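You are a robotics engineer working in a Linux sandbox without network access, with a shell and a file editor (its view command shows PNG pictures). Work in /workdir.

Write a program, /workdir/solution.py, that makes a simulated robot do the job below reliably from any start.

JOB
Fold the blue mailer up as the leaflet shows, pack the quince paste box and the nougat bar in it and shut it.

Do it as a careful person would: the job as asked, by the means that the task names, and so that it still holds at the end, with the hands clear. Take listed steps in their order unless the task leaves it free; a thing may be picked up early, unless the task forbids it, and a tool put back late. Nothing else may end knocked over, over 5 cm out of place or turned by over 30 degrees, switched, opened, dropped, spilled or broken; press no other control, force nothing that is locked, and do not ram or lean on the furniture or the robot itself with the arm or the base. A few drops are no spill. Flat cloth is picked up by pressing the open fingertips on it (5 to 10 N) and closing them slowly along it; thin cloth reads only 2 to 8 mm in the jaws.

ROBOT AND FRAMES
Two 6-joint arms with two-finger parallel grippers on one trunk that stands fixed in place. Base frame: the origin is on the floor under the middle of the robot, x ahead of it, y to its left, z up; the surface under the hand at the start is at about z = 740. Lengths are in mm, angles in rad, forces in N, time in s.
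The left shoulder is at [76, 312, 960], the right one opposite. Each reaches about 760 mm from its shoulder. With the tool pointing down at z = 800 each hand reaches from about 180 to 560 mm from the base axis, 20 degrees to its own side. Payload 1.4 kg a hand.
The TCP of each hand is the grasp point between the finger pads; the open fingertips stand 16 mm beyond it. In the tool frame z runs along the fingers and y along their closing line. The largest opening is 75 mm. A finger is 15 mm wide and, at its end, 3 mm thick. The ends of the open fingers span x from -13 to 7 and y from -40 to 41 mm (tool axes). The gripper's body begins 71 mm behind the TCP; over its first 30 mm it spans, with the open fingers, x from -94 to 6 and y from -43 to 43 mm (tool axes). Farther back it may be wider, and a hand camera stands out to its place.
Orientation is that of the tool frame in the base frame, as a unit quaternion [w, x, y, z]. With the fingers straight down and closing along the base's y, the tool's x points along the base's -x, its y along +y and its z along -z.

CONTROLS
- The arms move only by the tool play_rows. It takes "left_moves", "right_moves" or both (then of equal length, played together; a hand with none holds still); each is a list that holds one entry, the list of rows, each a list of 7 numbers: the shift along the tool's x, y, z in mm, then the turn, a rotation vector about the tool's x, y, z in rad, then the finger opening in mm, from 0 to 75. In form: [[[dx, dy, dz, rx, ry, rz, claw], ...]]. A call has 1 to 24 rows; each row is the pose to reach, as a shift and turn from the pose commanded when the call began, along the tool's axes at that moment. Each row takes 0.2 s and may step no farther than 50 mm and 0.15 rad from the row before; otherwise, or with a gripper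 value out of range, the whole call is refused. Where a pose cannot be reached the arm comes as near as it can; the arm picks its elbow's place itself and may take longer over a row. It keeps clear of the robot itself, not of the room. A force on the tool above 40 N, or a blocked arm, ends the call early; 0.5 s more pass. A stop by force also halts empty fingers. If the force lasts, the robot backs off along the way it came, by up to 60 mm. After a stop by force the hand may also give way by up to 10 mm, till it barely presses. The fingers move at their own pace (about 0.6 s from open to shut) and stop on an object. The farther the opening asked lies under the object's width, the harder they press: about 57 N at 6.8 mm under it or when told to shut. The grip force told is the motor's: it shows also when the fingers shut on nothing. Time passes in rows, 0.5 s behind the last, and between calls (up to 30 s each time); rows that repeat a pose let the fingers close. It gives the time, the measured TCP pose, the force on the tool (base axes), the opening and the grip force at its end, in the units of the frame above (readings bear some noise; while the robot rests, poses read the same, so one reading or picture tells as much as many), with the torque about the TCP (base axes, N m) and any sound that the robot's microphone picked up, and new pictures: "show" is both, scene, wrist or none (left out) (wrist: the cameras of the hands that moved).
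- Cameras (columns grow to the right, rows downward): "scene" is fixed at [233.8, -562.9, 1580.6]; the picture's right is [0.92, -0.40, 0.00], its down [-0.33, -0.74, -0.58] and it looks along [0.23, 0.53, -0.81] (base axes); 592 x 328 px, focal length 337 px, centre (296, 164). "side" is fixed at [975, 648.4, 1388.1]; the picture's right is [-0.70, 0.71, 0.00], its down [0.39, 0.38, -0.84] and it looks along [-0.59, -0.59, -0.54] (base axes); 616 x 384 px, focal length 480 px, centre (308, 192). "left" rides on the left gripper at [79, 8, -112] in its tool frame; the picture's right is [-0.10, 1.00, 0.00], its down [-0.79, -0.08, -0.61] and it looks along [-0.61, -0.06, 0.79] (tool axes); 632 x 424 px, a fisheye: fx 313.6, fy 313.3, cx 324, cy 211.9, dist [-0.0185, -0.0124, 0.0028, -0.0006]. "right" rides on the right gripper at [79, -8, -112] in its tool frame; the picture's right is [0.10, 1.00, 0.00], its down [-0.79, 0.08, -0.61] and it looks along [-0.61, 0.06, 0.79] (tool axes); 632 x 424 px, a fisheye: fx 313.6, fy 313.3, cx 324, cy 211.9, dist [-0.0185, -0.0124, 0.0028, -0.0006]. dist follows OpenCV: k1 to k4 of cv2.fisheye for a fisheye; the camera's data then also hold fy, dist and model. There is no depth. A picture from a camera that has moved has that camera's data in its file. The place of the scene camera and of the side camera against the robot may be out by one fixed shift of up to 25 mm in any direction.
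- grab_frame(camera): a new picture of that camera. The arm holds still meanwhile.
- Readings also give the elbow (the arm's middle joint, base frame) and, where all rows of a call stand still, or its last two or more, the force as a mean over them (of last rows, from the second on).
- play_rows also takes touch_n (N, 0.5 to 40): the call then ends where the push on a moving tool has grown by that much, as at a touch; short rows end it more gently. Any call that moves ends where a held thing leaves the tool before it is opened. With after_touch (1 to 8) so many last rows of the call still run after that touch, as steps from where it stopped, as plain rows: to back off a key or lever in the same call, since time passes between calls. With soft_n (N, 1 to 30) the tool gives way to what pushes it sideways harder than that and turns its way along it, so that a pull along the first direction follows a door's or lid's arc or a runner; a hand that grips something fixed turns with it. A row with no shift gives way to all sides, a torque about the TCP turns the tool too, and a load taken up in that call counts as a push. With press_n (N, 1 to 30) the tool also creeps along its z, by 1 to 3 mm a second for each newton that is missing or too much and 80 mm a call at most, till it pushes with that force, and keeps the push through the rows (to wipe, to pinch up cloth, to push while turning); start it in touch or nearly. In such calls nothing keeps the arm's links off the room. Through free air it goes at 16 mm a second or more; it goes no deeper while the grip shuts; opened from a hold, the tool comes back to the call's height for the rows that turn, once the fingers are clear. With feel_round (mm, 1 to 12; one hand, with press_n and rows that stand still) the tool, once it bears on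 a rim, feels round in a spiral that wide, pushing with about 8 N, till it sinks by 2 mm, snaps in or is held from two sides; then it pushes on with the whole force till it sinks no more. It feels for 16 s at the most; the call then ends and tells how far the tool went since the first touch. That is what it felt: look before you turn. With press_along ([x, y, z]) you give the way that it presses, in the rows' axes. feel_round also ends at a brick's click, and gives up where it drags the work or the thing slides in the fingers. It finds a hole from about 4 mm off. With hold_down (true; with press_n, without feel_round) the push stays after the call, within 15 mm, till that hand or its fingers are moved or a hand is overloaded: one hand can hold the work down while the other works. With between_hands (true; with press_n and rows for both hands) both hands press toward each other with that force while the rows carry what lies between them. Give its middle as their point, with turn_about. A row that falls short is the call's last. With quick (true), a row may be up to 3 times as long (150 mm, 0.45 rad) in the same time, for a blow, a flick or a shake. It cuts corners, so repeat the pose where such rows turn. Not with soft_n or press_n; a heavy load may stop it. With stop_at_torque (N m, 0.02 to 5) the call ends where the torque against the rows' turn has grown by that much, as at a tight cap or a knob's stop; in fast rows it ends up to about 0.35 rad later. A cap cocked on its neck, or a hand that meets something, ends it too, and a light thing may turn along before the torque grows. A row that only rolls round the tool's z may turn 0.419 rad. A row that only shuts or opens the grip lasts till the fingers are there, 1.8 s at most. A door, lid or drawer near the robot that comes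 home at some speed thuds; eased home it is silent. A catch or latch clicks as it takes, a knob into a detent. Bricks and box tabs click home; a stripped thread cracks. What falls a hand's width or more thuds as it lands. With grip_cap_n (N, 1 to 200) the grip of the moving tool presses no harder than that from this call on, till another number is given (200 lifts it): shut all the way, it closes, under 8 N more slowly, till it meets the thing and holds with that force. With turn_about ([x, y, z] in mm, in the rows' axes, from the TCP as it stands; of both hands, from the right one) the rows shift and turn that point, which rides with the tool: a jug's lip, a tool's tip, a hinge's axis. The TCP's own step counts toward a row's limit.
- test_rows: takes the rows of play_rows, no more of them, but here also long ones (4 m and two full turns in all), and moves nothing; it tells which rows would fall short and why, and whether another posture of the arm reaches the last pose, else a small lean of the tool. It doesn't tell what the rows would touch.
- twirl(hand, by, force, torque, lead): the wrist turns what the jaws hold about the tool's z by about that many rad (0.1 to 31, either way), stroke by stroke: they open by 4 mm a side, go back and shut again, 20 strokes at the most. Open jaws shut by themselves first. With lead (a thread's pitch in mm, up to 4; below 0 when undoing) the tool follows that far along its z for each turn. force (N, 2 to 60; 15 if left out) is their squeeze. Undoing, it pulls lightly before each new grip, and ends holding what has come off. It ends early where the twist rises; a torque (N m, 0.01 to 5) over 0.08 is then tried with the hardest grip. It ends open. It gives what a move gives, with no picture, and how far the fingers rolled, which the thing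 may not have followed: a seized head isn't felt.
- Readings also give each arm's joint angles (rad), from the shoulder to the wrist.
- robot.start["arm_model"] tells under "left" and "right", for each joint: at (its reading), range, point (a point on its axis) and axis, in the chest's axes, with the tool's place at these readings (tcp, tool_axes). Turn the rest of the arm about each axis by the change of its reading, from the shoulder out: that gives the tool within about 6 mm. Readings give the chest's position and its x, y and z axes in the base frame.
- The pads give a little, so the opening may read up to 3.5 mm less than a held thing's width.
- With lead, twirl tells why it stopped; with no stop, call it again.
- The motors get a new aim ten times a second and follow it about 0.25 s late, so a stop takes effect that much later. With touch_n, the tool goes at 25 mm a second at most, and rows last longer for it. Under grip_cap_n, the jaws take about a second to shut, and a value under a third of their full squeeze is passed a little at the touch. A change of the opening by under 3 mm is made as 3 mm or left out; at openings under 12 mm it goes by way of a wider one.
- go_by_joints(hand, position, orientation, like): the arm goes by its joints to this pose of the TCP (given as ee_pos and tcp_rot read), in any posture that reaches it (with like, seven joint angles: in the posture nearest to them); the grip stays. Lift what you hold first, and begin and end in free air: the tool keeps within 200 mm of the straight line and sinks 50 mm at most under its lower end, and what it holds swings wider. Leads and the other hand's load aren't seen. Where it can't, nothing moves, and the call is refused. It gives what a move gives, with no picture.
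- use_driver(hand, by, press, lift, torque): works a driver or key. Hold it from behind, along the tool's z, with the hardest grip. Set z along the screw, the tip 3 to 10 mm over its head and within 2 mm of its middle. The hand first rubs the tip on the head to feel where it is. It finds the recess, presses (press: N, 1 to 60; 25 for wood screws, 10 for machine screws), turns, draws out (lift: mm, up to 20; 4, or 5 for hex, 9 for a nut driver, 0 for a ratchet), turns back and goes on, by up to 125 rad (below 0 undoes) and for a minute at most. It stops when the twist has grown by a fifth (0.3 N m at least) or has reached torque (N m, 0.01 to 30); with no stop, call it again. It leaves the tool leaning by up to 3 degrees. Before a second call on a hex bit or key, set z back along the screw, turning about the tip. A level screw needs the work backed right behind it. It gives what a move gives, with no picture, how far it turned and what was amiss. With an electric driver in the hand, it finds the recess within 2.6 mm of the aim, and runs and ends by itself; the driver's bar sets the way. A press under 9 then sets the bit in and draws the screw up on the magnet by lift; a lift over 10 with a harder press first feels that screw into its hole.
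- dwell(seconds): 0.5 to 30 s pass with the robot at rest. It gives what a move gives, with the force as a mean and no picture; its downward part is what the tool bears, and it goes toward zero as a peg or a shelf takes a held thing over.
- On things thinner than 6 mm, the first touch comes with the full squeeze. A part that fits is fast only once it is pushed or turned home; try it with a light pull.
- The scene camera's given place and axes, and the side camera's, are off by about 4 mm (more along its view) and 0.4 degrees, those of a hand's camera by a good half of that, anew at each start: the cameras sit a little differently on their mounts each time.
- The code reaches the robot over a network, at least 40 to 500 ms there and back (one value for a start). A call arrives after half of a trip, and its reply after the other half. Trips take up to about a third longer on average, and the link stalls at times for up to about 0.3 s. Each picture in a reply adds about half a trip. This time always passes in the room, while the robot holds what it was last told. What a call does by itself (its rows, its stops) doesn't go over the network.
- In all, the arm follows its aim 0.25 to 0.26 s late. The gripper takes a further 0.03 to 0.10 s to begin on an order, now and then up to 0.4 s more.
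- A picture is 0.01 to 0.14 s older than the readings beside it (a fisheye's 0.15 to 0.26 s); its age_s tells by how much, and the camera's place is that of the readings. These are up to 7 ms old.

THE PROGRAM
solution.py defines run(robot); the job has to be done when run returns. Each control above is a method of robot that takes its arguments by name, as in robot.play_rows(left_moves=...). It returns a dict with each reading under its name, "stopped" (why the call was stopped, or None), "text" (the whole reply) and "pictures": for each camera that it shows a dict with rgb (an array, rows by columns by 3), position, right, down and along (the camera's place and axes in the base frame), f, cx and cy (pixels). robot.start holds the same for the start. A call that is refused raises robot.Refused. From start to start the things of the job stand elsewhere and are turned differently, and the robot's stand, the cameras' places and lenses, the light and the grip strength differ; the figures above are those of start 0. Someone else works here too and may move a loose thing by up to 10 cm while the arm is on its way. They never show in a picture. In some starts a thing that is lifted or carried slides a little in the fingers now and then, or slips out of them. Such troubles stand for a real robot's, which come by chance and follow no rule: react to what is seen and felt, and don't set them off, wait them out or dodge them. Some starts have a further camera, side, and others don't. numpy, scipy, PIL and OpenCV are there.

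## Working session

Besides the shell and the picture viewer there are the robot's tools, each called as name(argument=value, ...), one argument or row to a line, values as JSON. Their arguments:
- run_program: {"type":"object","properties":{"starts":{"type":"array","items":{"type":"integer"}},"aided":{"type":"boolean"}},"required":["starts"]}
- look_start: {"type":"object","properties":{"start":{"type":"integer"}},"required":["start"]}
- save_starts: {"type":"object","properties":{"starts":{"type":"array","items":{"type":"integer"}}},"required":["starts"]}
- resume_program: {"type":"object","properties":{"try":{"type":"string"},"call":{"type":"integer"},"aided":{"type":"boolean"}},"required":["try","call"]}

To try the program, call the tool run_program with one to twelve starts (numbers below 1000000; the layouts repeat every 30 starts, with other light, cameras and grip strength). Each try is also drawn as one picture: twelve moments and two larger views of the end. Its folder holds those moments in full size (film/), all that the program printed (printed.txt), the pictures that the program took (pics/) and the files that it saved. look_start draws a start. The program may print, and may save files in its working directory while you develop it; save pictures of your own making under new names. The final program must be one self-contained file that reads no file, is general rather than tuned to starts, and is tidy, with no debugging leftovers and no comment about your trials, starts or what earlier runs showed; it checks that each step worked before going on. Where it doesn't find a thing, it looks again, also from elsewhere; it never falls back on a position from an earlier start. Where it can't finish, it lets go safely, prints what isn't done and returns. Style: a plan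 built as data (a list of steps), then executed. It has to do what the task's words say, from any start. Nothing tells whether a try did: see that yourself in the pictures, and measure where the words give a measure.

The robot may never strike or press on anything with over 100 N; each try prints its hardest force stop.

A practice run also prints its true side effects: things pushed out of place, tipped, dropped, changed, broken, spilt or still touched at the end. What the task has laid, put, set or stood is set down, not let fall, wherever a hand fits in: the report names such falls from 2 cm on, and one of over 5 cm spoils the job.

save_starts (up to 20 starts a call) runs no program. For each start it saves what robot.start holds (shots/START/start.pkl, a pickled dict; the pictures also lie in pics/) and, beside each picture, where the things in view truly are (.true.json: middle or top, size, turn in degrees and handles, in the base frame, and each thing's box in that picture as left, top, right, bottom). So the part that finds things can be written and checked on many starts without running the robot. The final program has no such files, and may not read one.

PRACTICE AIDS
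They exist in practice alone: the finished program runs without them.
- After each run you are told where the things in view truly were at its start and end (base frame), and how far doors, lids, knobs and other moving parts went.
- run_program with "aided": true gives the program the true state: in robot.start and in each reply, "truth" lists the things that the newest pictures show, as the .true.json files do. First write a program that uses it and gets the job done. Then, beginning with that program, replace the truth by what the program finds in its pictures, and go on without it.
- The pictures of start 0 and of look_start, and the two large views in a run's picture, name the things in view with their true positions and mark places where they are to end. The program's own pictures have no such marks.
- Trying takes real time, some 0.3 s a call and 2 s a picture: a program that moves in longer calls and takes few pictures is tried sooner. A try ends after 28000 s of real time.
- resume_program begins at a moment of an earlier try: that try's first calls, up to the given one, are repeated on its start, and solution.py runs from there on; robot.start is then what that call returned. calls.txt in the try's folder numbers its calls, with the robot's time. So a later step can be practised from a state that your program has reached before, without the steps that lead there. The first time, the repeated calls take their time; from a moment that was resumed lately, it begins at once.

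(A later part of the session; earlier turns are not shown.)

View /workdir/dev/leaf.png

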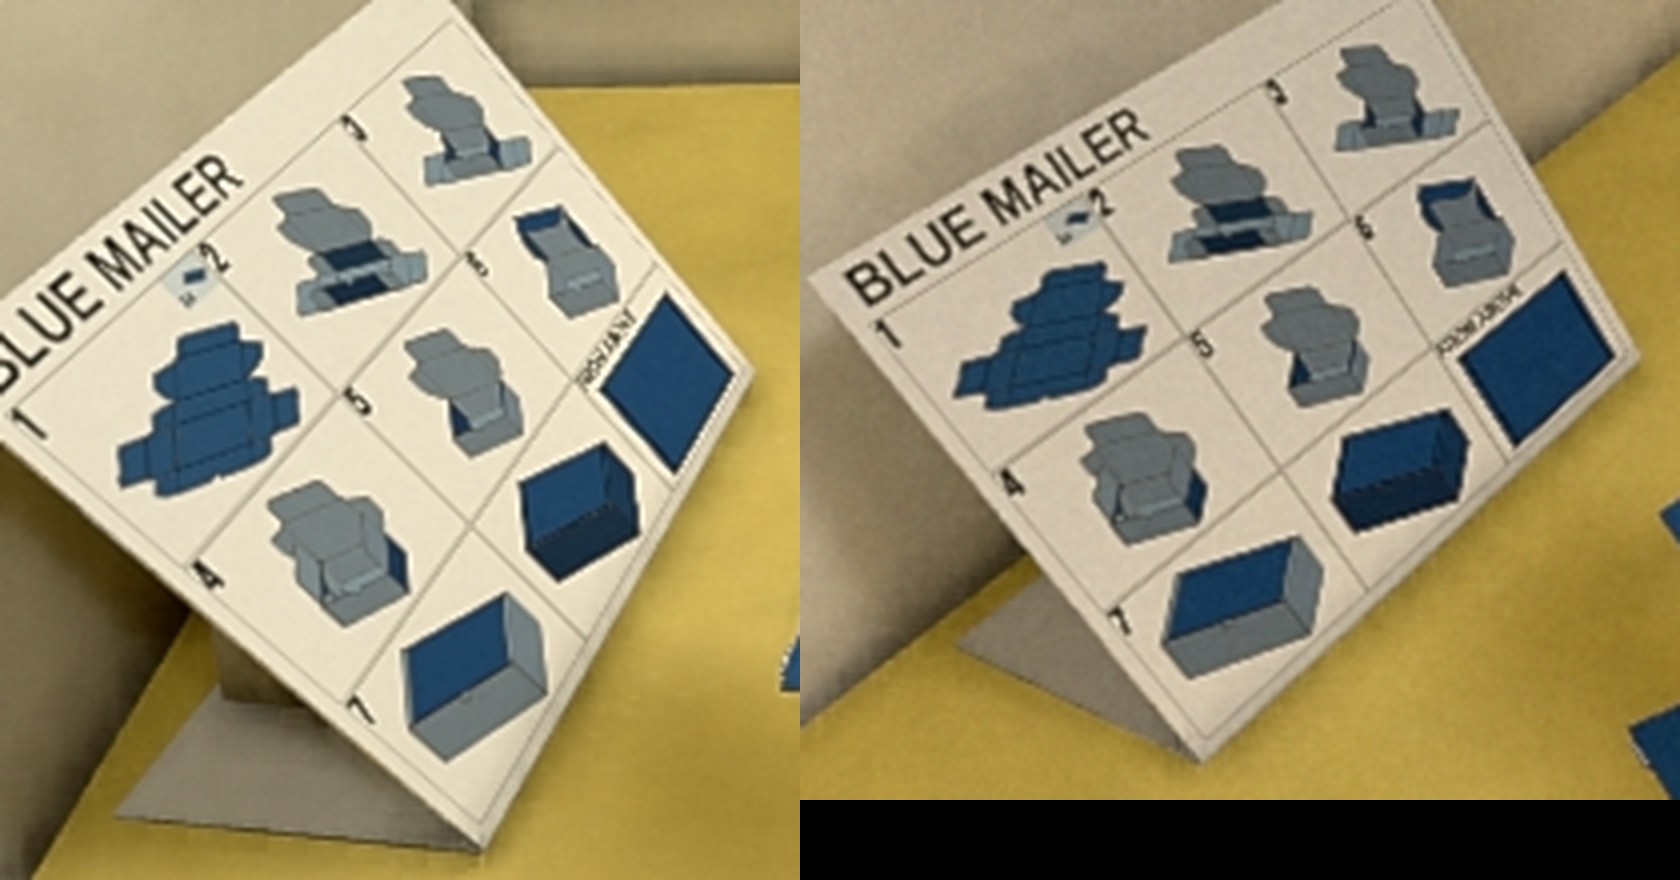

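```bash
cd /workdir && cat > solution.py <<'E'
import numpy as np, pickle, os, time
from scipy.spatial.transform import Rotation as Rot

def run(robot):
    s=robot.start
    print([k for k in s])
    print(type(s.get('truth')), len(s.get('truth')))
    print(s['truth'][:3] if isinstance(s['truth'],list) else s['truth'])
    rows=[[-10*i,0,0,0,0,0,75] for i in range(1,11)]
    r=robot.play_rows(right_moves=[rows])
    print(r['text']); print([k for k in r]); print('truth' in r and len(r['truth']))
    r=robot.play_rows(right_moves=[[[0,0,0,0,0,0,0]]],show='both')
    print(r['text']); print(list(r['pictures'])); print('truth' in r and len(r['truth']))
    r=robot.test_rows(right_moves=[[[-500,0,0,0,0,0,0]]])
    print(r)
    r=robot.play_rows(right_moves=[[[0,-10*i,20*i,0,0,0,0] for i in range(1,11)]],show='both')
    print(r['text'])
    r=robot.play_rows(right_moves=[[[0,0,5*i,0,0,0,0] for i in range(1,16)]],touch_n=4,show='both')
    print(r['text'])
    r=robot.play_rows(right_moves=[[[0,0,0,0,0,0,0] for i in range(1,3)]])
    print(r['text'])
    r=robot.play_rows(right_moves=[[[0,0,-10*i,0,0,0,0] for i in range(1,11)]])
    print(r['text'])
    r=robot.grab_frame(camera='side')
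    print(r['text'], [k for k in r])
    r=robot.go_by_joints(hand='left',position=[450,250,900],orientation=[0,0,1,0])
    print(r['text'])
E
```

```text
(no output)
```

run_program(
  starts=[0],
  aided=true,
)

```text
start 0: the program ran to its end; ended at 17 s after 9 calls; force stops 0; side effects: none; picture: runs/003_start0/film.png
truly, at the start (base frame, mm): blue mailer middle [450.0, 55.0, 741.0], turned -170.0 degrees; quince paste box middle [434.0, 243.0, 749.0], turned -12.0 degrees; blue mailer inside top [451.0, 51.0, 743.0], turned -170.0 degrees; nougat bar middle [367.0, -322.0, 748.0], turned 44.0 degrees; blue mailer right back ear middle [347.0, -54.0, 741.0], turned to 0.0 degrees (shut 90.0, open 0.0); blue mailer right inner wall middle [254.0, 20.0, 741.0], turned to 0.0 degrees (shut 90.0, open 0.0); blue mailer right wall top middle [288.0, 26.0, 741.0], turned to 0.0 degrees (shut 90.0, open 0.0); blue mailer right lid wing middle [373.0, -142.0, 741.0], turned to 0.0 degrees (shut 90.0, open 0.0); blue mailer right outer wall middle [322.0, 32.0, 741.0], turned to -0.0 degrees (shut 90.0, open 0.0); blue mailer right front ear middle [315.0, 121.0, 741.0], turned to -0.0 degrees (shut 90.0, open 0.0); blue mailer back wall middle [466.0, -34.0, 741.0], turned to -0.0 degrees (shut 90.0, open 0.0); blue mailer lid middle [482.0, -122.0, 741.0], turned to -0.0 degrees (shut 90.0, open 0.0); blue mailer tuck flap middle [497.0, -206.0, 741.0], turned to -0.0 degrees (shut 90.0, open 0.0); blue mailer front wall middle [434.0, 144.0, 741.0], turned to 0.0 degrees (shut 90.0, open 0.0); blue mailer left lid wing middle [590.0, -103.0, 741.0], turned to 0.0 degrees (shut 90.0, open 0.0); blue mailer left back ear middle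 [585.0, -12.0, 741.0], turned to 0.0 degrees (shut 90.0, open 0.0)
truly, at the end (base frame, mm): blue mailer middle [450.0, 55.0, 741.0], turned -170.0 degrees; quince paste box middle [434.0, 243.0, 749.0], turned -12.0 degrees; blue mailer inside top [451.0, 51.0, 743.0], turned -170.0 degrees; nougat bar middle [367.0, -322.0, 748.0], turned 44.0 degrees; blue mailer right lid wing middle [373.0, -142.0, 741.0], turned to 0.0 degrees (shut 90.0, open 0.0); blue mailer right back ear middle [347.0, -54.0, 741.0], turned to 0.0 degrees (shut 90.0, open 0.0); blue mailer tuck flap middle [497.0, -206.0, 741.0], turned to -0.0 degrees (shut 90.0, open 0.0); blue mailer lid middle [482.0, -122.0, 741.0], turned to -0.0 degrees (shut 90.0, open 0.0); blue mailer front wall middle [434.0, 144.0, 741.0], turned to 0.0 degrees (shut 90.0, open 0.0); blue mailer left front ear middle [554.0, 164.0, 741.0], turned to -0.0 degrees (shut 90.0, open 0.0); blue mailer back wall middle [466.0, -34.0, 741.0], turned to -0.0 degrees (shut 90.0, open 0.0); blue mailer right front ear middle [315.0, 121.0, 741.0], turned to -0.0 degrees (shut 90.0, open 0.0); blue mailer right outer wall middle [322.0, 32.0, 741.0], turned to -0.0 degrees (shut 90.0, open 0.0); blue mailer right wall top middle [288.0, 26.0, 741.0], turned to 0.0 degrees (shut 90.0, open 0.0); blue mailer right inner wall middle [254.0, 20.0, 741.0], turned to 0.0 degrees (shut 90.0, open 0.0); blue mailer left outer wall middle [578.0, 78.0, 741.0], turned to -0.0 degrees (shut 90.0, open 0.0)
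truly, parts that move: blue mailer right back ear turns from 90 (shut) to 0 (open) degrees: 0 at the start, 0 to 0 on the way, 0 at the end; blue mailer right inner wall turns from 90 (shut) to 0 (open) degrees: 0 at the start, 0 to 0 on the way, 0 at the end; blue mailer right wall top turns from 90 (shut) to 0 (open) degrees: 0 at the start, 0 to 0 on the way, 0 at the end; blue mailer right lid wing turns from 90 (shut) to 0 (open) degrees: 0 at the start, 0 to 0 on the way, 0 at the end; blue mailer right outer wall turns from 90 (shut) to 0 (open) degrees: -0 at the start, -0 to -0 on the way, -0 at the end; blue mailer right front ear turns from 90 (shut) to 0 (open) degrees: -0 at the start, -0 to -0 on the way, -0 at the end; blue mailer back wall turns from 90 (shut) to 0 (open) degrees: -0 at the start, -0 to -0 on the way, -0 at the end; blue mailer lid turns from 90 (shut) to 0 (open) degrees: -0 at the start, -0 to -0 on the way, -0 at the end
hanged by as much as was asked; the commanded pose now lies on the row's line, as far along as the tool got
t: 12.3
left_ee_pos: [257.8, 470.9, 1012.2]
left_tcp_rot: [0.0, -0.007, 1.0, 0.001]
left_contact_force: [-0.2, 0.1, -0.3]
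left_mean force: [0.12, -0.02, -0.25]
left_ft_torque: [0.01, 0.02, -0.04]
left_opening: 75.0
left_finger_force: 0.0
left_joint angles: [-0.616, 0.098, 0.0, 1.597, 1.447, 1.573, -0.602]
left_elbow: [96.9, 325.9, 1223.0]
right_ee_pos: [354.6, -192.4, 755.6]
right_tcp_rot: [0.003, -0.005, 1.0, 0.002]
right_contact_force: [0.1, 0.7, 3.5]
right_mean force: [0.48, 0.1, 3.77]
right_ft_torque: [-0.02, -0.01, 0.01]
right_opening: 0.0
right_finger_force: 40.5
right_joint angles: [0.307, 0.627, 0.0, 1.965, 0.543, 1.569, 0.297]
right_elbow: [226.9, -247.1, 1174.1]
right joints allow a turn about the tool's z of: [1.745, -2.443]
chest position: [-0.1, -0.0, 960.0]
chest axes: [[1.0, 0.0, 0.0], [0.0, 1.0, 0.0], [0.0, 0.0, 1.0]]
t: 15.0
left_ee_pos: [257.8, 470.9, 1012.2]
left_tcp_rot: [0.0, -0.007, 1.0, 0.001]
left_contact_force: [0.7, -0.2, 0.0]
left_ft_torque: [0.0, -0.03, -0.03]
left_opening: 75.0
left_finger_force: 0.1
left_joint angles: [-0.616, 0.098, 0.0, 1.597, 1.447, 1.573, -0.602]
left_elbow: [96.9, 325.9, 1223.0]
right_ee_pos: [351.3, -194.2, 846.8]
right_tcp_rot: [-0.005, -0.005, 1.0, 0.0]
right_contact_force: [0.0, 1.7, -1.1]
right_ft_torque: [0.0, -0.04, 0.0]
right_opening: 0.0
right_finger_force: 40.6
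right_joint angles: [0.305, 0.428, 0.0, 1.852, 0.873, 1.569, 0.295]
right_elbow: [183.1, -260.9, 1200.0]
right joints allow a turn about the tool's z of: [1.745, -2.443]
chest position: [-0.1, -0.0, 960.0]
chest axes: [[1.0, 0.0, 0.0], [0.0, 1.0, 0.0], [0.0, 0.0, 1.0]]
taken ['stopped', 'text', 'taken', 'truth', 'pictures']
t: 16.8
left_ee_pos: [442.1, 247.0, 899.1]
left_tcp_rot: [-0.012, 0.031, 0.999, -0.001]
left_contact_force: [-2.2, -0.5, -1.3]
left_ft_torque: [0.03, -0.01, -0.03]
left_opening: 75.0
left_finger_force: 0.1
left_joint angles: [0.127, 0.672, 0.0, 1.251, 1.241, 1.566, 0.066]
left_elbow: [242.9, 275.9, 1167.1]
right_ee_pos: [349.4, -194.8, 847.2]
right_tcp_rot: [-0.009, -0.005, 1.0, -0.002]
right_contact_force: [-0.2, 0.3, -0.1]
right_ft_torque: [0.02, -0.02, 0.01]
right_opening: 0.0
right_finger_force: 40.8
right_joint angles: [0.305, 0.428, 0.0, 1.852, 0.881, 1.569, 0.295]
right_elbow: [183.1, -260.9, 1200.0]
chest position: [-0.1, -0.0, 960.0]
chest axes: [[1.0, -0.0002, 0.0], [0.0002, 1.0, 0.0], [0.0, 0.0, 1.0]]
```

```bash
cd /workdir; ls -R runs/003_start0 | head -60; cat runs/003_start0/calls.txt; grep -v -E "^(left_|chest|right_elbow|right_ft|right_finger)" runs/003_start0/printed.txt | cut -c1-700 | head -70
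```

```text
runs/003_start0:
calls.txt
film
film.png
pics
printed.txt
solution.py

runs/003_start0/film:
00_0s.png
01_0s.png
02_4s.png
03_4s.png
04_7s.png
05_7s.png
06_11s.png
07_11s.png
08_17s.png
09_17s.png
10_17s.png
11_17s.png

runs/003_start0/pics:
000_left.json
000_left.png
000_right.json
000_right.png
000_scene.json
000_scene.png
000_side.json
000_side.png
002_right.json
002_right.png
002_scene.json
002_scene.png
004_right.json
004_right.png
004_scene.json
004_scene.png
005_right.json
005_right.png
005_scene.json
005_scene.png
008_side.json
008_side.png
1 2.7 s play_rows
2 4.2 s play_rows
3 4.6 s test_rows
4 7.3 s play_rows
5 11.0 s play_rows
6 12.3 s play_rows
7 15.0 s play_rows
8 15.3 s grab_frame
9 16.8 s go_by_joints
['stopped', 'text', 't', 'left_ee_pos', 'left_tcp_rot', 'left_contact_force', 'left_ft_torque', 'left_opening', 'left_finger_force', 'left_joint angles', 'left_elbow', 'right_ee_pos', 'right_tcp_rot', 'right_contact_force', 'right_ft_torque', 'right_opening', 'right_finger_force', 'right_joint angles', 'right_elbow', 'chest position', 'chest axes', 'truth', 'pictures', 'arm_model']
<class 'list'> 16
[{'name': 'blue mailer', 'centre': [450.0, 55.0, 741.0], 'size': [196.0, 118.0, 3.0], 'yaw': -170.0, 'tilt': 0, 'foot_top_z': [740.0, 743.0]}, {'name': 'quince paste box', 'centre': [434.0, 243.0, 749.0], 'size': [100.0, 55.0, 19.0], 'yaw': -12.0, 'tilt': 0, 'foot_top_z': [740.0, 759.0]}, {'name': 'blue mailer inside', 'top': [451.0, 51.0, 743.0], 'size': [152.0, 91.0], 'yaw': -170.0}]
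t: 2.7
right_ee_pos: [349.9, -95.1, 1002.9]
right_tcp_rot: [0.003, -0.003, 1.0, 0.007]
right_contact_force: [-2.1, -0.8, -2.1]
right_opening: 75.0
right_joint angles: [0.548, 0.478, 0.0, 1.136, 1.513, 1.564, 0.545]
right joints allow a turn about the tool's z of: [1.571, -0.349]
['stopped', 'text', 't', 'left_ee_pos', 'left_tcp_rot', 'left_contact_force', 'left_ft_torque', 'left_opening', 'left_finger_force', 'left_joint angles', 'left_elbow', 'right_ee_pos', 'right_tcp_rot', 'right_contact_force', 'right_ft_torque', 'right_opening', 'right_finger_force', 'right_joint angles', 'right_elbow', "right joints allow a turn about the tool's z of", 'chest position', 'chest axes', 'truth', 'pictures']
16
t: 4.2
right_ee_pos: [348.5, -95.8, 1003.4]
right_tcp_rot: [0.001, -0.003, 1.0, 0.004]
right_contact_force: [-1.8, -0.6, -1.5]
right_mean force: [-2.47, -1.21, -1.14]
right_opening: 0.0
right_joint angles: [0.548, 0.478, 0.0, 1.136, 1.522, 1.564, 0.541]
right joints allow a turn about the tool's z of: [1.571, -0.349]
['scene', 'right']
16
{'stopped': None, 'text': 'right hand would fall short: row 1 (row 1: joint 4 at its end (1 is at the shoulder); short by 491.0 mm and 0.0 rad; no clear posture reaches the last pose from here)', 'right hand would fall short': 'row 1 (row 1: joint 4 at its end (1 is at the shoulder); short by 491.0 mm and 0.0 rad; no clear posture reaches the last pose from here)', 'truth': [{'name': 'blue mailer', 'centre': [450.0, 55.0, 741.0], 'size': [196.0, 118.0, 3.0], 'yaw': -170.0, 'tilt': 0, 'foot_top_z': [740.0, 743.0]}, {'name': 'quince paste box', 'centre': [434.0, 243.0, 749.0], 'size': [100.0, 55.0, 19.0], 'yaw': -12.0, 'tilt': 0, 'foot_top_z': [740.0, 759.0]}, {'name': 'blue mailer inside', 't
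t: 7.3
right_ee_pos: [348.4, -194.5, 806.6]
right_tcp_rot: [-0.007, -0.001, 1.0, -0.001]
right_contact_force: [-0.2, 0.3, 1.1]
right_opening: 0.0
right_joint angles: [0.307, 0.499, 0.0, 1.927, 0.731, 1.567, 0.304]
right joints allow a turn about the tool's z of: [1.745, -2.443]
t: 11.0
right_ee_pos: [354.6, -192.4, 755.6]
right_tcp_rot: [0.003, -0.005, 1.0, 0.002]
right_contact_force: [0.0, 0.5, 3.3]
right_opening: 0.0
right_joint angles: [0.307, 0.627, 0.0, 1.965, 0.543, 1.569, 0.297]
right joints allow a turn about the tool's z of: [1.745, -2.443]
stopped in row 13 (right hand): the force on the tool changed by as much as was asked; the commanded pose now lies on the row's line, as far along as the tool got
t: 12.3
right_ee_pos: [354.6, -192.4, 755.6]
right_tcp_rot: [0.003, -0.005, 1.0, 0.002]
right_contact_force: [0.1, 0.7, 3.5]
right_mean force: [0.48, 0.1, 3.77]
right_opening: 0.0
right_joint angles: [0.307, 0.627, 0.0, 1.965, 0.543, 1.569, 0.297]
right joints allow a turn about the tool's z of: [1.745, -2.443]
t: 15.0
right_ee_pos: [351.3, -194.2, 846.8]
right_tcp_rot: [-0.005, -0.005, 1.0, 0.0]
right_contact_force: [0.0, 1.7, -1.1]
right_opening: 0.0
right_joint angles: [0.305, 0.428, 0.0, 1.852, 0.873, 1.569, 0.295]
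right joints allow a turn about the tool's z of: [1.745, -2.443]
taken ['stopped', 'text', 'taken', 'truth', 'pictures']
t: 16.8
right_ee_pos: [349.4, -194.8, 847.2]
right_tcp_rot: [-0.009, -0.005, 1.0, -0.002]
right_contact_force: [-0.2, 0.3, -0.1]
right_opening: 0.0
right_joint angles: [0.305, 0.428, 0.0, 1.852, 0.881, 1.569, 0.295]
```

View /workdir/runs/003_start0/film.png

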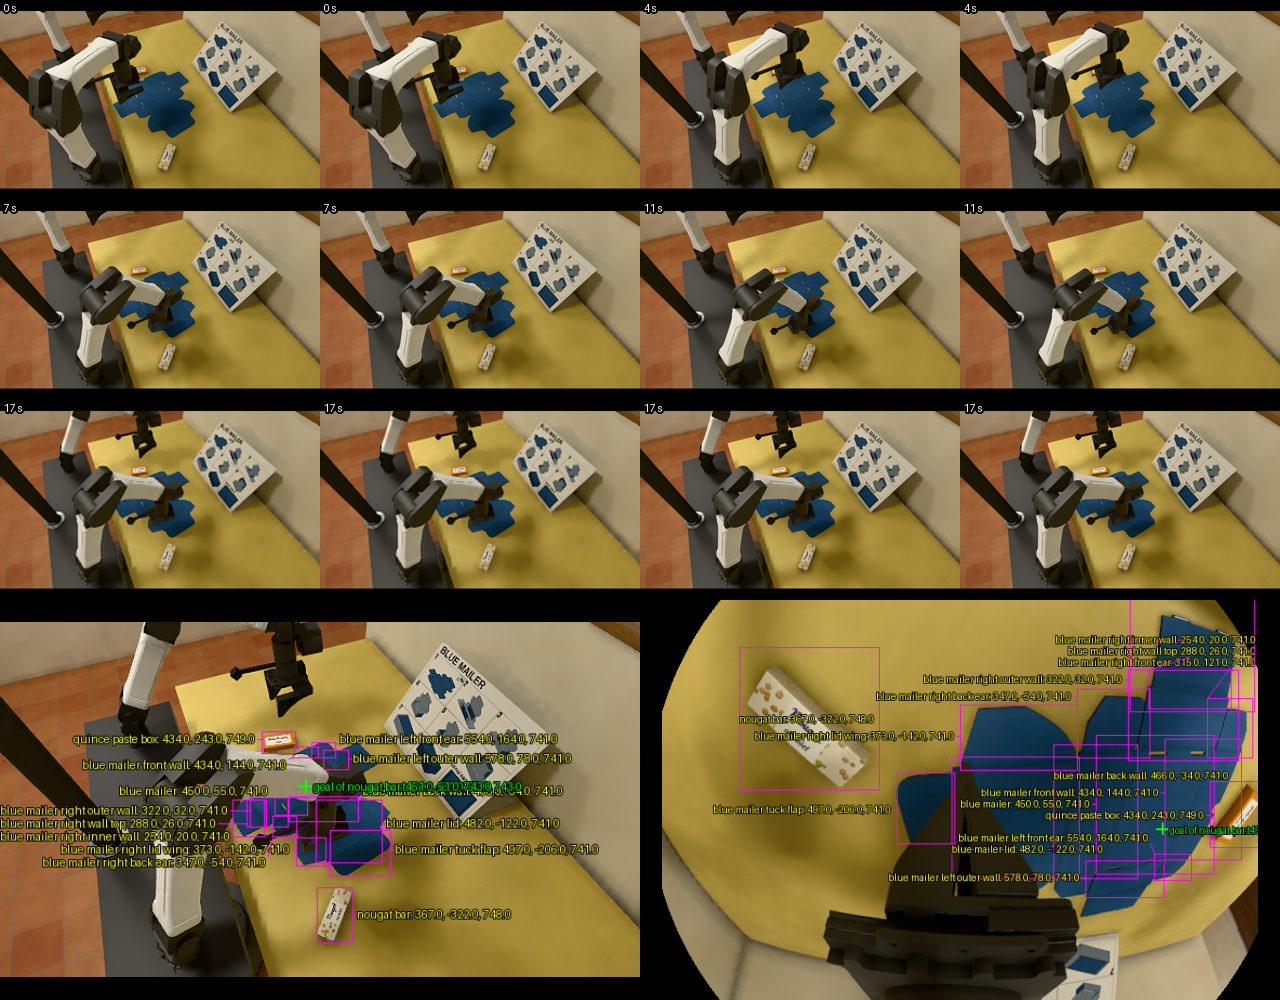

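```bash
cd /workdir && cat > dev/avg.py <<'E'
import json,glob
import numpy as np
from scipy.optimize import least_squares
D=[];keys={}
for s in range(30):
    T={}
    for f in glob.glob(f'/workdir/shots/{s}/pics/*.true.json'):
        for t in json.load(open(f))['things']: T[t['name']]=t
    m=T['blue mailer'];pts={'base':m['centre'][:2]}
    for n,t in T.items():
        if 'pivot' in t:
            n=n[12:]
            pts[n+' c']=t['centre'][:2];pts[n+' piv']=t['pivot'][:2]
            if 'handles' in t: pts[n+' h']=t['handles'][0][:2]
        elif not any(k in n for k in('mailer','quince','nougat')): print(s,t)
    D.append([pts,np.array(m['centre'][:2]),np.radians(m['yaw'])])
R=lambda a:np.array([[np.cos(a),-np.sin(a)],[np.sin(a),np.cos(a)]])
for it in range(20):
    acc={}
    for pts,c,a in D:
        for k,p in pts.items(): acc.setdefault(k,[]).append((np.array(p)-c)@R(a))
    M={k:np.mean(v,0) for k,v in acc.items()}
    for k in M:
        if k.startswith('left'):
            r='right'+k[4:];v=(M[r]+M[k]*[-1,1])/2;M[r]=v;M[k]=v*[-1,1]
        elif not k.startswith('right'): M[k][0]=0
    M['base']*=0
    for d in D:
        f=lambda x:np.concatenate([R(x[2])@M[k]+x[:2]-p for k,p in d[0].items()])
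        x=least_squares(f,[*d[1],d[2]]).x;d[1]=x[:2];d[2]=x[2]
for k in sorted(M):
    if not k.startswith('left'):print(k,np.round(M[k],2),len(acc[k]))
json.dump([[*d[1],d[2]] for d in D],open('dev/true_pose.json','w'))
E
python3 dev/avg.py; python3 - <<'E'
import pickle,numpy as np
from scipy.spatial.transform import Rotation as Rot
np.set_printoptions(precision=4,suppress=True)
for s in (0,5):
  st=pickle.load(open(f'/workdir/shots/{s}/start.pkl','rb'))
  for h in('left','right'):
    m=st['arm_model'][h];q=np.array([0,0,0,np.pi/2,0,np.pi/2,0]);dq=q-m['at']
    R=np.eye(3);t=np.zeros(3);out=[]
    for i in range(7):
        p=np.array(m['point'][i]);a=np.array(m['axis'][i])
        out.append((R@p+t,R@a))
        if i==2: continue
        Ri=Rot.from_rotvec(a/np.linalg.norm(a)*dq[i]).as_matrix();t=R@(p-Ri@p)+t;R=R@Ri
    print(h);[print('  ',np.round(o[0],1),np.round(o[1],3)) for o in out];print(R@m['tcp']+t,np.round(R@np.array(m['tool_axes']).T,3).tolist())
E
```

```text
back wall c [ 0.   90.62] 23
back wall piv [ 0.   59.06] 23
base [ 0. -0.] 30
front wall c [  0.   -90.19] 26
front wall piv [  0.   -58.87] 26
lid c [  0.   179.45] 18
lid piv [  0.   122.05] 18
right back ear c [121.22  89.26] 20
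right back ear h [141.93  85.27] 20
right back ear piv [95.   91.31] 20
right front ear c [121.25 -89.07] 22
right front ear h [141.95 -85.2 ] 22
right front ear piv [ 95.01 -91.18] 22
right inner wall c [1.9916e+02 6.0000e-02] 19
right inner wall h [2.2249e+02 2.0000e-02] 19
right inner wall piv [1.6816e+02 6.0000e-02] 19
right lid wing c [110.36 180.09] 18
right lid wing h [133.   192.21] 18
right lid wing piv [ 87.03 177.91] 18
right outer wall c [1.3004e+02 1.2000e-01] 20
right outer wall piv [98.3  0.1] 20
right wall top c [1.6485e+02 1.2000e-01] 19
right wall top piv [1.6131e+02 1.2000e-01] 19
tuck flap c [  0.   264.74] 12
tuck flap h [  0.   284.73] 12
tuck flap piv [  0.   236.42] 12
left
   [ 60.  300.  -40.9] [ 0.  0. -1.]
   [ 79.9 300.    0. ] [0. 1. 0.]
   [ 79.9 300.    0. ] [0. 0. 0.]
   [ 80.  300.  264.1] [0. 1. 0.]
   [325.  299.9 324. ] [0. 1. 0.]
   [399.  300.  363.6] [-0.  0.  1.]
   [434.3 300.  324.1] [-1.  0. -0.]
[565.3229 299.975  280.0613] [[0.0, 0.0, 1.0], [-0.0, 1.0, -0.0], [-1.0, -0.0, 0.0]]
right
   [  60.  -300.   -40.9] [0. 0. 1.]
   [  80. -300.   -0.] [0. 1. 0.]
   [  80. -300.   -0.] [0. 0. 0.]
   [  80. -300.  264.] [ 0.  1. -0.]
   [ 325. -300.  324.] [ 0.  1. -0.]
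   [ 399.  -300.   363.5] [ 0. -0. -1.]
   [ 434.3 -300.   324. ] [ 1. -0.  0.]
[ 565.2717 -300.0755  279.972 ] [[-0.0, 0.0, 1.0], [0.0, 1.0, -0.0], [-1.0, 0.0, 0.0]]
left
   [ 60.  300.  -40.9] [ 0.  0. -1.]
   [ 80. 300.   0.] [-0.  1.  0.]
   [ 80. 300.   0.] [0. 0. 0.]
   [ 80.  299.9 264. ] [-0.  1.  0.]
   [325. 300. 324.] [-0.  1. -0.]
   [398.9 300.  363.5] [-0. -0.  1.]
   [434.3 300.  324. ] [-1. -0. -0.]
[565.2275 299.9585 280.0379] [[-0.0, -0.0, 1.0], [0.0, 1.0, 0.0], [-1.0, 0.0, 0.0]]
right
   [  60.  -300.   -40.9] [0. 0. 1.]
   [  80. -300.    0.] [-0.  1.  0.]
   [  80. -300.    0.] [0. 0. 0.]
   [  80.  -299.9  264. ] [-0.  1.  0.]
   [ 325. -300.  324.] [-0.  1. -0.]
   [ 399.  -300.   363.4] [ 0.  0. -1.]
   [ 434.3 -300.   323.9] [1. 0. 0.]
[ 565.254  -299.9542  279.9404] [[0.0, -0.0, 1.0], [-0.0, 1.0, 0.0], [-1.0, -0.0, 0.0]]
```

```bash
cd /workdir
cat > dev/kin.py <<'E'
import numpy as np
import cv2
from scipy.spatial.transform import Rotation as Rot
from scipy.optimize import least_squares
from scipy import ndimage

TABLE = 740.0
SIDE = {'left': 1.0, 'right': -1.0}
LIMITS = np.array([[-2.55, 2.55], [-1.535, 2.059], [0.035, 3.054], [-1.535, 1.535], [0.035, 3.106], [-2.059, 2.059]])
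UPPER, FORE, FORE_BEND, WRIST = 264.0, np.hypot(245.0, 60.0), np.arctan2(60.0, 245.0), 74.0
TOOL = np.array([44.0, 0.0, 166.3])
TOOL_AXES = np.array([[0.0, 0, 1], [0, 1, 0], [-1, 0, 0]])


def rx(a):
    c, s = np.cos(a), np.sin(a)
    return np.array([[1, 0, 0], [0, c, -s], [0, s, c]])


def ry(a):
    c, s = np.cos(a), np.sin(a)
    return np.array([[c, 0, s], [0, 1, 0], [-s, 0, c]])


def rz(a):
    c, s = np.cos(a), np.sin(a)
    return np.array([[c, -s, 0], [s, c, 0], [0, 0, 1]])


def unit(v):
    v = np.asarray(v, float)
    return v / np.linalg.norm(v)


def pose(R=None, p=(0, 0, 0)):
    T = np.eye(4)
    if R is not None:
        T[:3, :3] = R
    T[:3, 3] = p
    return T


def inv(T):
    return pose(T[:3, :3].T, -T[:3, :3].T @ T[:3, 3])


def apply(T, pts):
    return np.asarray(pts, float) @ T[:3, :3].T + T[:3, 3]


def rotvec(R):
    return Rot.from_matrix(R).as_rotvec()


def turn(v):
    return cv2.Rodrigues(np.asarray(v, float))[0]


def joints_of(hand, reading):
    """The six joint angles, in the right arm's sense for either arm."""
    q = np.array(reading, float)[[0, 1, 3, 4, 5, 6]]
    if hand == 'left':
        q[0], q[4], q[5] = -q[0], np.pi - q[4], -q[5]
    return q


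def chain(hand, q):
    """Points on the six joint axes, the axes, and the pose of the tool."""
    p0 = np.array([60.0, 300.0 * SIDE[hand], 960.0])
    R0 = rz(q[0])
    p1 = p0 + R0[:, 0] * 20
    R1 = R0 @ ry(q[1])
    p2 = p1 + R1[:, 2] * UPPER
    R2 = R1 @ ry(q[2] - np.pi / 2)
    p3 = p2 + R2 @ [245.0, 0, 60.0]
    R3 = R2 @ ry(q[3])
    p4 = p3 + R3[:, 0] * WRIST
    R4 = R3 @ rz(np.pi / 2 - q[4])
    R = R4 @ rx(q[5]) @ TOOL_AXES
    axes = np.array([R0[:, 2], R0[:, 1], R0[:, 1], R0[:, 1], -R3[:, 2], R4[:, 0]])
    return np.array([p0, p1, p2, p3, p4, p4]), axes, pose(R, p4 + R @ TOOL)


def fk(hand, q):
    return chain(hand, q)[2]


def ik(hand, T):
    """Elbow-up joint angles for a tool pose, and the margin (rad) to the nearest limit."""
    R = T[:3, :3]
    w = T[:3, 3] - R @ TOOL - [60.0, 300.0 * SIDE[hand], 960.0]
    q0 = np.arctan2(w[1], w[0])
    M = rz(-q0) @ R @ TOOL_AXES.T
    swing = np.arcsin(np.clip(M[1, 0], -1, 1))
    pitch = np.arctan2(-M[2, 0], M[0, 0])
    roll = np.arctan2(-M[1, 2], M[1, 1])
    r = np.hypot(w[0], w[1]) - 20 - WRIST * np.cos(pitch)
    z = w[2] + WRIST * np.sin(pitch)
    c = (r * r + z * z - UPPER ** 2 - FORE ** 2) / (2 * UPPER * FORE)
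    bend = np.arccos(np.clip(c, -1, 1))
    q1 = np.arctan2(r, z) - np.arctan2(FORE * np.sin(bend), UPPER + FORE * np.cos(bend))
    q2 = bend + FORE_BEND
    q = np.array([q0, q1, q2, pitch - q1 - q2 + np.pi / 2, np.pi / 2 - swing, roll])
    margin = min((q - LIMITS[:, 0]).min(), (LIMITS[:, 1] - q).min(), bend - 0.1 if c < 1 else 0.9 - c)
    return q, margin
E
python3 - <<'E'
import sys;sys.path.insert(0,'/workdir/dev')
from kin import *
import pickle
np.set_printoptions(precision=3,suppress=True)
for s in (0,5,8):
  st=pickle.load(open(f'/workdir/shots/{s}/start.pkl','rb'))
  for h in SIDE:
    q=joints_of(h,st[h+'_joint angles']);T=fk(h,q)
    Tm=pose(Rot.from_quat(st[h+'_tcp_rot'],scalar_first=True).as_matrix(),st[h+'_ee_pos'])
    p=st['pictures'][h];C=pose(np.array([p['right'],p['down'],p['along']]).T,p['position'])
    print(T[:3,3]-Tm[:3,3],rotvec(T[:3,:3].T@Tm[:3,:3]),ik(h,T)[0]-q,(inv(Tm)@C)[:3].T.round(3).tolist(),p['f'],p['cx'],p['cy'])
q=np.array([.3,.5,1.5,.4,1.1,.7]);print(ik('left',fk('left',q)))
E
```

```text
[-0.045 -0.23  -0.511] [-0.    -0.002 -0.   ] [-0. -0.  0. -0.  0. -0.] [[-0.095, 0.996, -0.001], [-0.787, -0.076, -0.612], [-0.609, -0.057, 0.791], [78.719, 7.37, -112.386]] 313.6 324.0 211.9
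[-0.147  0.379  0.073] [ 0.001 -0.001 -0.   ] [ 0. -0.  0. -0.  0.  0.] [[0.1, 0.995, -0.001], [-0.786, 0.079, -0.613], [-0.61, 0.062, 0.79], [79.273, -7.343, -111.218]] 313.6 324.0 211.9
[-0.34   0.114 -0.067] [ 0.    -0.     0.002] [ 0.  0. -0.  0.  0.  0.] [[-0.097, 0.995, 0.001], [-0.787, -0.076, -0.612], [-0.609, -0.061, 0.791], [79.069, 7.403, -112.122]] 313.6 324.0 211.9
[ 0.516 -0.225  0.225] [ 0.002  0.002 -0.001] [-0. -0.  0. -0.  0.  0.] [[0.097, 0.995, -0.001], [-0.787, 0.076, -0.612], [-0.609, 0.06, 0.791], [79.434, -7.802, -110.776]] 313.6 324.0 211.9
[-0.036 -0.232  0.259] [-0.002  0.002  0.001] [-0. -0.  0.  0.  0. -0.] [[-0.098, 0.995, 0.003], [-0.787, -0.076, -0.612], [-0.608, -0.062, 0.791], [79.026, 7.785, -112.533]] 313.6 324.0 211.9
[0.036 0.336 0.396] [-0.001 -0.     0.001] [-0. -0.  0.  0.  0. -0.] [[0.097, 0.995, 0.002], [-0.788, 0.078, -0.611], [-0.608, 0.058, 0.792], [79.15, -7.309, -111.35]] 313.6 324.0 211.9
(array([0.3, 0.5, 1.5, 0.4, 1.1, 0.7]), np.float64(1.0650000000000002))
```

```bash
cd /workdir && cat > dev/mot0.py <<'E'

import pickle, time
np.set_printoptions(precision=2, suppress=True, linewidth=170)
DOWN = np.diag([-1.0, 1, -1])
rad = np.radians

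def aim(yaw=0, pitch=0, roll=0):
    """yaw: heading of the fingers' slanted side; pitch>0: fingers point outward"""
    return rz(rad(yaw)) @ ry(-rad(pitch)) @ DOWN @ rz(rad(roll))

def between(A, B, s):
    return pose(A[:3, :3] @ turn(s * rotvec(A[:3, :3].T @ B[:3, :3])), A[:3, 3] + s * (B[:3, 3] - A[:3, 3]))

class Bot:
    def __init__(s, robot):
        s.r = robot; s.log = []; s.cmd = {}; s.open = {}; s.T = {}; s.q = {}
        s.take(robot.start)
        for h in SIDE: s.cmd[h] = s.T[h].copy(); s.open[h] = robot.start[h + '_opening']
    def take(s, r):
        if 'left_ee_pos' in r:
            s.last = r
            for h in SIDE:
                s.T[h] = pose(Rot.from_quat(r[h + '_tcp_rot'], scalar_first=True).as_matrix(), r[h + '_ee_pos'])
                s.q[h] = joints_of(h, r[h + '_joint angles'])
        e = {k: v for k, v in r.items() if k != 'pictures'}
        e['pictures'] = {c: {k: v for k, v in p.items() if k != 'rgb'} for c, p in r.get('pictures', {}).items()}
        e['cmd'] = dict(s.cmd); e['T'] = dict(s.T); e['q'] = dict(s.q); e['open']=dict(s.open)
        s.log.append(e)
        if r.get('stopped'): print('STOP', len(s.log) - 1, r['stopped'])
        return r
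    def jump(s, h, T):
        r = s.r.go_by_joints(hand=h, position=T[:3, 3].tolist(), orientation=Rot.from_matrix(T[:3, :3]).as_quat(scalar_first=True).tolist())
        s.cmd[h] = T.copy(); return s.take(r)
    def play(s, paths, **kw):
        n = max(len(p) for p in paths.values())
        show = kw.pop('show', None)
        for i in range(0, n, 24):
            args = dict(kw)
            for h, p in paths.items():
                rows = []
                for j in range(i, min(n, i + 24)):
                    T, o = p[min(j, len(p) - 1)]
                    D = inv(s.cmd[h]) @ T
                    rows.append([*map(float, D[:3, 3]), *map(float, rotvec(D[:3, :3])), float(o)])
                args[h + '_moves'] = [rows]; s.cmd[h] = T; s.open[h] = o
            if show and i + 24 >= n: args['show'] = show
            r = s.take(s.r.play_rows(**args))
            if r['stopped']: break
        return r
    def line(s, h, T, o=None, step=40, astep=0.12):
        A = s.cmd[h]; o = s.open[h] if o is None else o
        n = int(max(1, np.ceil(np.linalg.norm(T[:3, 3] - A[:3, 3]) / step), np.ceil(np.linalg.norm(rotvec(A[:3, :3].T @ T[:3, :3])) / astep)))
        return [(between(A, T, (i + 1) / n), o) for i in range(n)]
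    def move(s, h, T, o=None, step=40, hold=0, **kw):
        p = s.line(h, T, o, step)
        return s.play({h: p + p[-1:] * hold}, **kw)
    def grab(s, c):
        return s.take(s.r.grab_frame(camera=c))
    def save(s):
        pickle.dump(s.log, open('log.pkl', 'wb'))
E
cat > dev/e1.py <<'E'
def run(robot):
    b=Bot(robot)
    try:
        rng=np.random.default_rng(1)
        m=[t for t in robot.start['truth'] if t['name']=='blue mailer'][0]
        c=np.array(m['centre'])
        park={h:pose(aim(0,0),[280,380*SIDE[h],930]) for h in SIDE}
        for h in SIDE: b.jump(h,park[h])
        b.grab('scene');b.grab('side')
        for h in SIDE:
            sg=SIDE[h];n=0
            while n<22:
                p=c+[rng.uniform(-120,130),rng.uniform(-120,150)*sg,rng.uniform(50,200)]
                head=np.degrees(np.arctan2(p[1]-300*sg,p[0]-60))
                R=rz(rad(head))@ry(-rad(rng.uniform(-25,30)))@rx(rad(rng.uniform(-25,25)))@DOWN@rz(rad(rng.uniform(-95,95)))
                T=pose(R,p);q,mg=ik(h,T)
                if mg<0.1 or q[3]>1.25: continue
                cam=apply(T,[79,0,-112]);d=R@[-.61,0,.79]+R@[.79,0,.61]*.25;hit=cam+d*(743-cam[2])/d[2]
                if np.linalg.norm(hit[:2]-c[:2])>130: continue
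                n+=1
                b.move(h,T,[75,40,75,0,75,20][n%6],hold=4,show='wrist')
                print(h,len(b.log)-1,q,np.degrees(b.q[h]-q),b.T[h][:3,3]-p)
            b.move(h,park[h],75)
    finally: b.save()
E
cat dev/kin.py dev/mot0.py dev/e1.py > solution.py
```

```text
(no output)
```

run_program(
  starts=[13],
  aided=true,
)

```text
start 13: the program ran to its end; ended at 171 s after 55 calls; force stops 0; side effects: none; picture: runs/004_start13/film.png
truly, at the start (base frame, mm): blue mailer middle [440.0, -37.0, 741.0], turned -93.0 degrees; quince paste box middle [431.0, 290.0, 749.0], turned 40.0 degrees; blue mailer inside top [444.0, -37.0, 743.0], turned -93.0 degrees; nougat bar middle [467.0, -312.0, 748.0], turned 39.0 degrees; blue mailer left front ear middle [357.0, 89.0, 741.0], turned to -0.0 degrees (shut 90.0, open 0.0); blue mailer left wall top middle [449.0, 128.0, 741.0], turned to 0.0 degrees (shut 90.0, open 0.0); blue mailer left outer wall middle [447.0, 93.0, 741.0], turned to -0.0 degrees (shut 90.0, open 0.0); blue mailer left inner wall middle [451.0, 162.0, 741.0], turned to 0.0 degrees (shut 90.0, open 0.0); blue mailer front wall middle [350.0, -32.0, 741.0], turned to 0.0 degrees (shut 90.0, open 0.0); blue mailer left back ear middle [535.0, 79.0, 741.0], turned to 0.0 degrees (shut 90.0, open 0.0); blue mailer right front ear middle [344.0, -153.0, 741.0], turned to -0.0 degrees (shut 90.0, open 0.0); blue mailer back wall middle [530.0, -42.0, 741.0], turned to -0.0 degrees (shut 90.0, open 0.0); blue mailer right outer wall middle [433.0, -167.0, 741.0], turned to -0.0 degrees (shut 90.0, open 0.0); blue mailer left lid wing middle [626.0, 63.0, 741.0], turned to 0.0 degrees (shut 90.0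, open 0.0); blue mailer right inner wall middle [429.0, -236.0, 741.0], turned to 0.0 degrees (shut 90.0, open 0.0); blue mailer right wall top middle [431.0, -201.0, 741.0], turned to 0.0 degrees (shut 90.0, open 0.0)
truly, at the end (base frame, mm): blue mailer middle [440.0, -37.0, 741.0], turned -93.0 degrees; quince paste box middle [431.0, 290.0, 749.0], turned 40.0 degrees; blue mailer inside top [444.0, -37.0, 743.0], turned -93.0 degrees; nougat bar middle [467.0, -312.0, 748.0], turned 39.0 degrees; blue mailer right inner wall middle [429.0, -236.0, 741.0], turned to 0.0 degrees (shut 90.0, open 0.0); blue mailer right wall top middle [431.0, -201.0, 741.0], turned to 0.0 degrees (shut 90.0, open 0.0); blue mailer right front ear middle [344.0, -153.0, 741.0], turned to -0.0 degrees (shut 90.0, open 0.0); blue mailer right outer wall middle [433.0, -167.0, 741.0], turned to -0.0 degrees (shut 90.0, open 0.0); blue mailer left inner wall middle [451.0, 162.0, 741.0], turned to 0.0 degrees (shut 90.0, open 0.0); blue mailer left front ear middle [357.0, 89.0, 741.0], turned to -0.0 degrees (shut 90.0, open 0.0); blue mailer left wall top middle [449.0, 128.0, 741.0], turned to 0.0 degrees (shut 90.0, open 0.0); blue mailer right back ear middle [522.0, -163.0, 741.0], turned to 0.0 degrees (shut 90.0, open 0.0); blue mailer left outer wall middle [447.0, 93.0, 741.0], turned to -0.0 degrees (shut 90.0, open 0.0); blue mailer front wall middle [350.0, -32.0, 741.0], turned to 0.0 degrees (shut 90.0, open 0.0); blue mailer left back ear middle [535.0, 79.0, 741.0], turned to 0.0 degrees (shut 90.0, open 0.0); blue mailer right lid wing middle [613.0, -157.0, 741.0], turned to 0.0 degrees (shut 90.0, open 0.0)
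truly, parts that move: blue mailer left front ear turns from 90 (shut) to 0 (open) degrees: -0 at the start, -0 to -0 on the way, -0 at the end; blue mailer left wall top turns from 90 (shut) to 0 (open) degrees: 0 at the start, 0 to 0 on the way, 0 at the end; blue mailer left outer wall turns from 90 (shut) to 0 (open) degrees: -0 at the start, -0 to -0 on the way, -0 at the end; blue mailer left inner wall turns from 90 (shut) to 0 (open) degrees: 0 at the start, 0 to 0 on the way, 0 at the end; blue mailer front wall turns from 90 (shut) to 0 (open) degrees: 0 at the start, 0 to 0 on the way, 0 at the end; blue mailer left back ear turns from 90 (shut) to 0 (open) degrees: 0 at the start, 0 to 0 on the way, 0 at the end; blue mailer right front ear turns from 90 (shut) to 0 (open) degrees: -0 at the start, -0 to -0 on the way, -0 at the end; blue mailer back wall turns from 90 (shut) to 0 (open) degrees: -0 at the start, -0 to -0 on the way, -0 at the end
 0.52 -0.45 -0.77  0.58] [2.   1.69 4.86]
left 28 [-0.86  0.75  1.27  0.95  1.67  0.57] [ 0.35 -0.46  0.11 -0.48 -0.48 -0.85] [3.94 1.08 2.79]
left 29 [-0.64  0.74  1.4   0.9   1.81 -1.15] [-0.25  1.63 -0.69  0.76 -0.94  0.6 ] [ -2.15   2.56 -10.58]
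right 31 [ 0.61  0.44  1.9   0.31  1.7  -0.57] [-0.46 -0.66  0.3   1.4  -0.75  0.4 ] [-4.65 -4.14  0.7 ]
right 32 [0.6  0.98 0.87 1.05 1.75 0.09] [ 0.27 -1.06  0.51 -0.41 -0.18 -0.32] [-0.46  2.88  6.34]
right 33 [ 0.37  0.58  1.42  1.05  1.24 -1.05] [ 0.    1.55 -0.68 -0.64  0.75  0.55] [ 4.61 -0.3  -7.94]
right 34 [ 0.85  0.6   1.72  0.72  1.51 -1.14] [ 0.01 -1.19  0.    0.46 -0.35  0.69] [-1.12  1.71  7.72]
right 35 [ 0.45  0.65  1.5   0.56  1.24 -0.96] [ 0.01 -1.14  0.82  0.9   0.64 -0.79] [-4.01 -4.73  3.62]
right 36 [0.08 0.49 1.93 0.59 1.11 0.58] [ 0.13  1.46 -0.7   0.87  0.65 -0.75] [-2.45 -1.62 -6.8 ]
right 37 [0.86 0.68 1.46 0.92 1.69 1.22] [ 0.25 -1.84  1.54 -0.86 -0.71 -0.68] [-4.24  1.55  6.65]
right 39 [ 0.98  0.5   1.87  0.51  1.74 -1.21] [-0.34  1.45 -0.4   0.42  0.62  0.57] [ 1.1  -4.88 -7.28]
right 40 [ 0.71  0.74  1.24  1.18  1.49 -0.04] [ 0.36 -0.74  0.18 -0.    0.64 -0.49] [0.09 0.54 3.96]
right 41 [ 0.52  0.56  1.65  0.78  1.37 -1.21] [ 0.41  1.71 -1.04  0.84  0.68  0.67] [-1.42 -0.16 -7.5 ]
right 42 [ 0.65  0.39  1.97  0.63  1.72 -0.79] [-0.44  1.34 -0.57  0.47 -0.73 -0.79] [-1.01 -1.64 -6.25]
right 43 [ 0.31  0.64  1.5   0.98  1.19 -0.96] [-0.14 -1.15  1.01 -0.89  0.63  0.31] [ 1.4  -2.77  3.44]
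right 44 [0.49 0.61 1.49 1.07 1.5  0.92] [-0.5   0.32  0.62 -0.56 -0.47 -0.72] [-0.32 -2.84 -4.19]
right 45 [0.46 0.68 1.7  0.76 1.31 1.43] [ 0.17 -1.16 -0.46  0.61  0.7  -0.79] [2.33 0.35 8.01]
right 47 [ 0.44  0.41  1.98  0.36  1.39 -0.98] [ 0.33  1.1  -0.43  0.72  0.64  0.58] [-3.16 -0.6  -6.5 ]
right 48 [0.63 0.62 1.56 0.89 1.47 0.38] [-0.24 -1.04  0.65 -0.27  0.64 -0.39] [ 1.37 -3.64  3.68]
right 49 [0.91 0.55 1.42 0.94 1.85 1.1 ] [ 0.12 -0.26  1.33 -0.87 -0.56 -0.5 ] [-4.02 -1.1  -4.65]
right 50 [ 0.28  0.67  1.53  0.76  1.19 -1.56] [ 0.25 -1.27  1.03 -0.98  0.62  0.55] [-0.01  0.45  5.03]
right 51 [ 0.32  0.05  2.49  0.2   1.19 -1.64] [-0.45  1.14 -1.01  1.28  0.13  0.46] [ 0.08 -2.77 -3.22]
right 52 [0.78 0.25 1.75 0.81 1.65 1.12] [-0.25 -0.87  0.79 -0.87 -0.39 -0.61] [ 0.27 -0.51  2.22]
right 53 [ 0.62  0.57  1.8   0.31  1.26 -0.21] [ 0.25 -0.82  0.47  1.18  0.62  0.32] [-4.69 -3.4   1.73]
right 54 [0.54 0.23 1.95 0.71 1.33 1.06] [ 0.48  1.2  -0.69 -0.5  -0.1  -0.51] [ 1.62  4.61 -3.25]
```

```bash
cd /workdir && cat > dev/mont.py <<'E'
import sys,glob,os
from PIL import Image,ImageDraw
def mont(files,out,cols=3,scale=1.0,crop=None):
    ims=[]
    for f in files:
        im=Image.open(f).convert('RGB')
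        if crop: im=im.crop(crop)
        im=im.resize((int(im.width*scale),int(im.height*scale)),Image.LANCZOS)
        ImageDraw.Draw(im).text((3,3),os.path.basename(f)[:-4],fill=(255,255,255),stroke_width=1,stroke_fill=(0,0,0));ims.append(im)
    w=max(i.width for i in ims);h=max(i.height for i in ims)
    W=Image.new('RGB',(w*cols,h*((len(ims)+cols-1)//cols)))
    for i,im in enumerate(ims): W.paste(im,((i%cols)*w,(i//cols)*h))
    W.save(out)
if __name__=='__main__':
    # mont.py run cols scale pattern...
    run=sorted(glob.glob('/workdir/runs/*'))[int(sys.argv[1])] if sys.argv[1].startswith('-') else glob.glob(f'/workdir/runs/{int(sys.argv[1]):03d}_*')[0]
    fs=[];crop=None
    for p in sys.argv[4:]:
        if p.startswith('crop='): crop=tuple(map(int,p[5:].split(',')))
        else: fs+=sorted(glob.glob(f'{run}/pics/{p}.png'))
    mont(fs,'/workdir/dev/m.png',int(sys.argv[2]),float(sys.argv[3]),crop)
E
python3 dev/mont.py 4 3 0.8 '03[1-7]_right' '04[01]_right'
```

```text
Traceback (most recent call last):
  File "/workdir/dev/mont.py", line 21, in <module>
    mont(fs,'/workdir/dev/m.png',int(sys.argv[2]),float(sys.argv[3]),crop)
    ~~~~^^^^^^^^^^^^^^^^^^^^^^^^^^^^^^^^^^^^^^^^^^^^^^^^^^^^^^^^^^^^^^^^^^
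  File "/workdir/dev/mont.py", line 10, in mont
    w=max(i.width for i in ims);h=max(i.height for i in ims)
ValueError: max() iterable argument is empty
```

View /workdir/dev/m.png

```text
The path /workdir/dev/m.png does not exist. Please provide a valid path.
```

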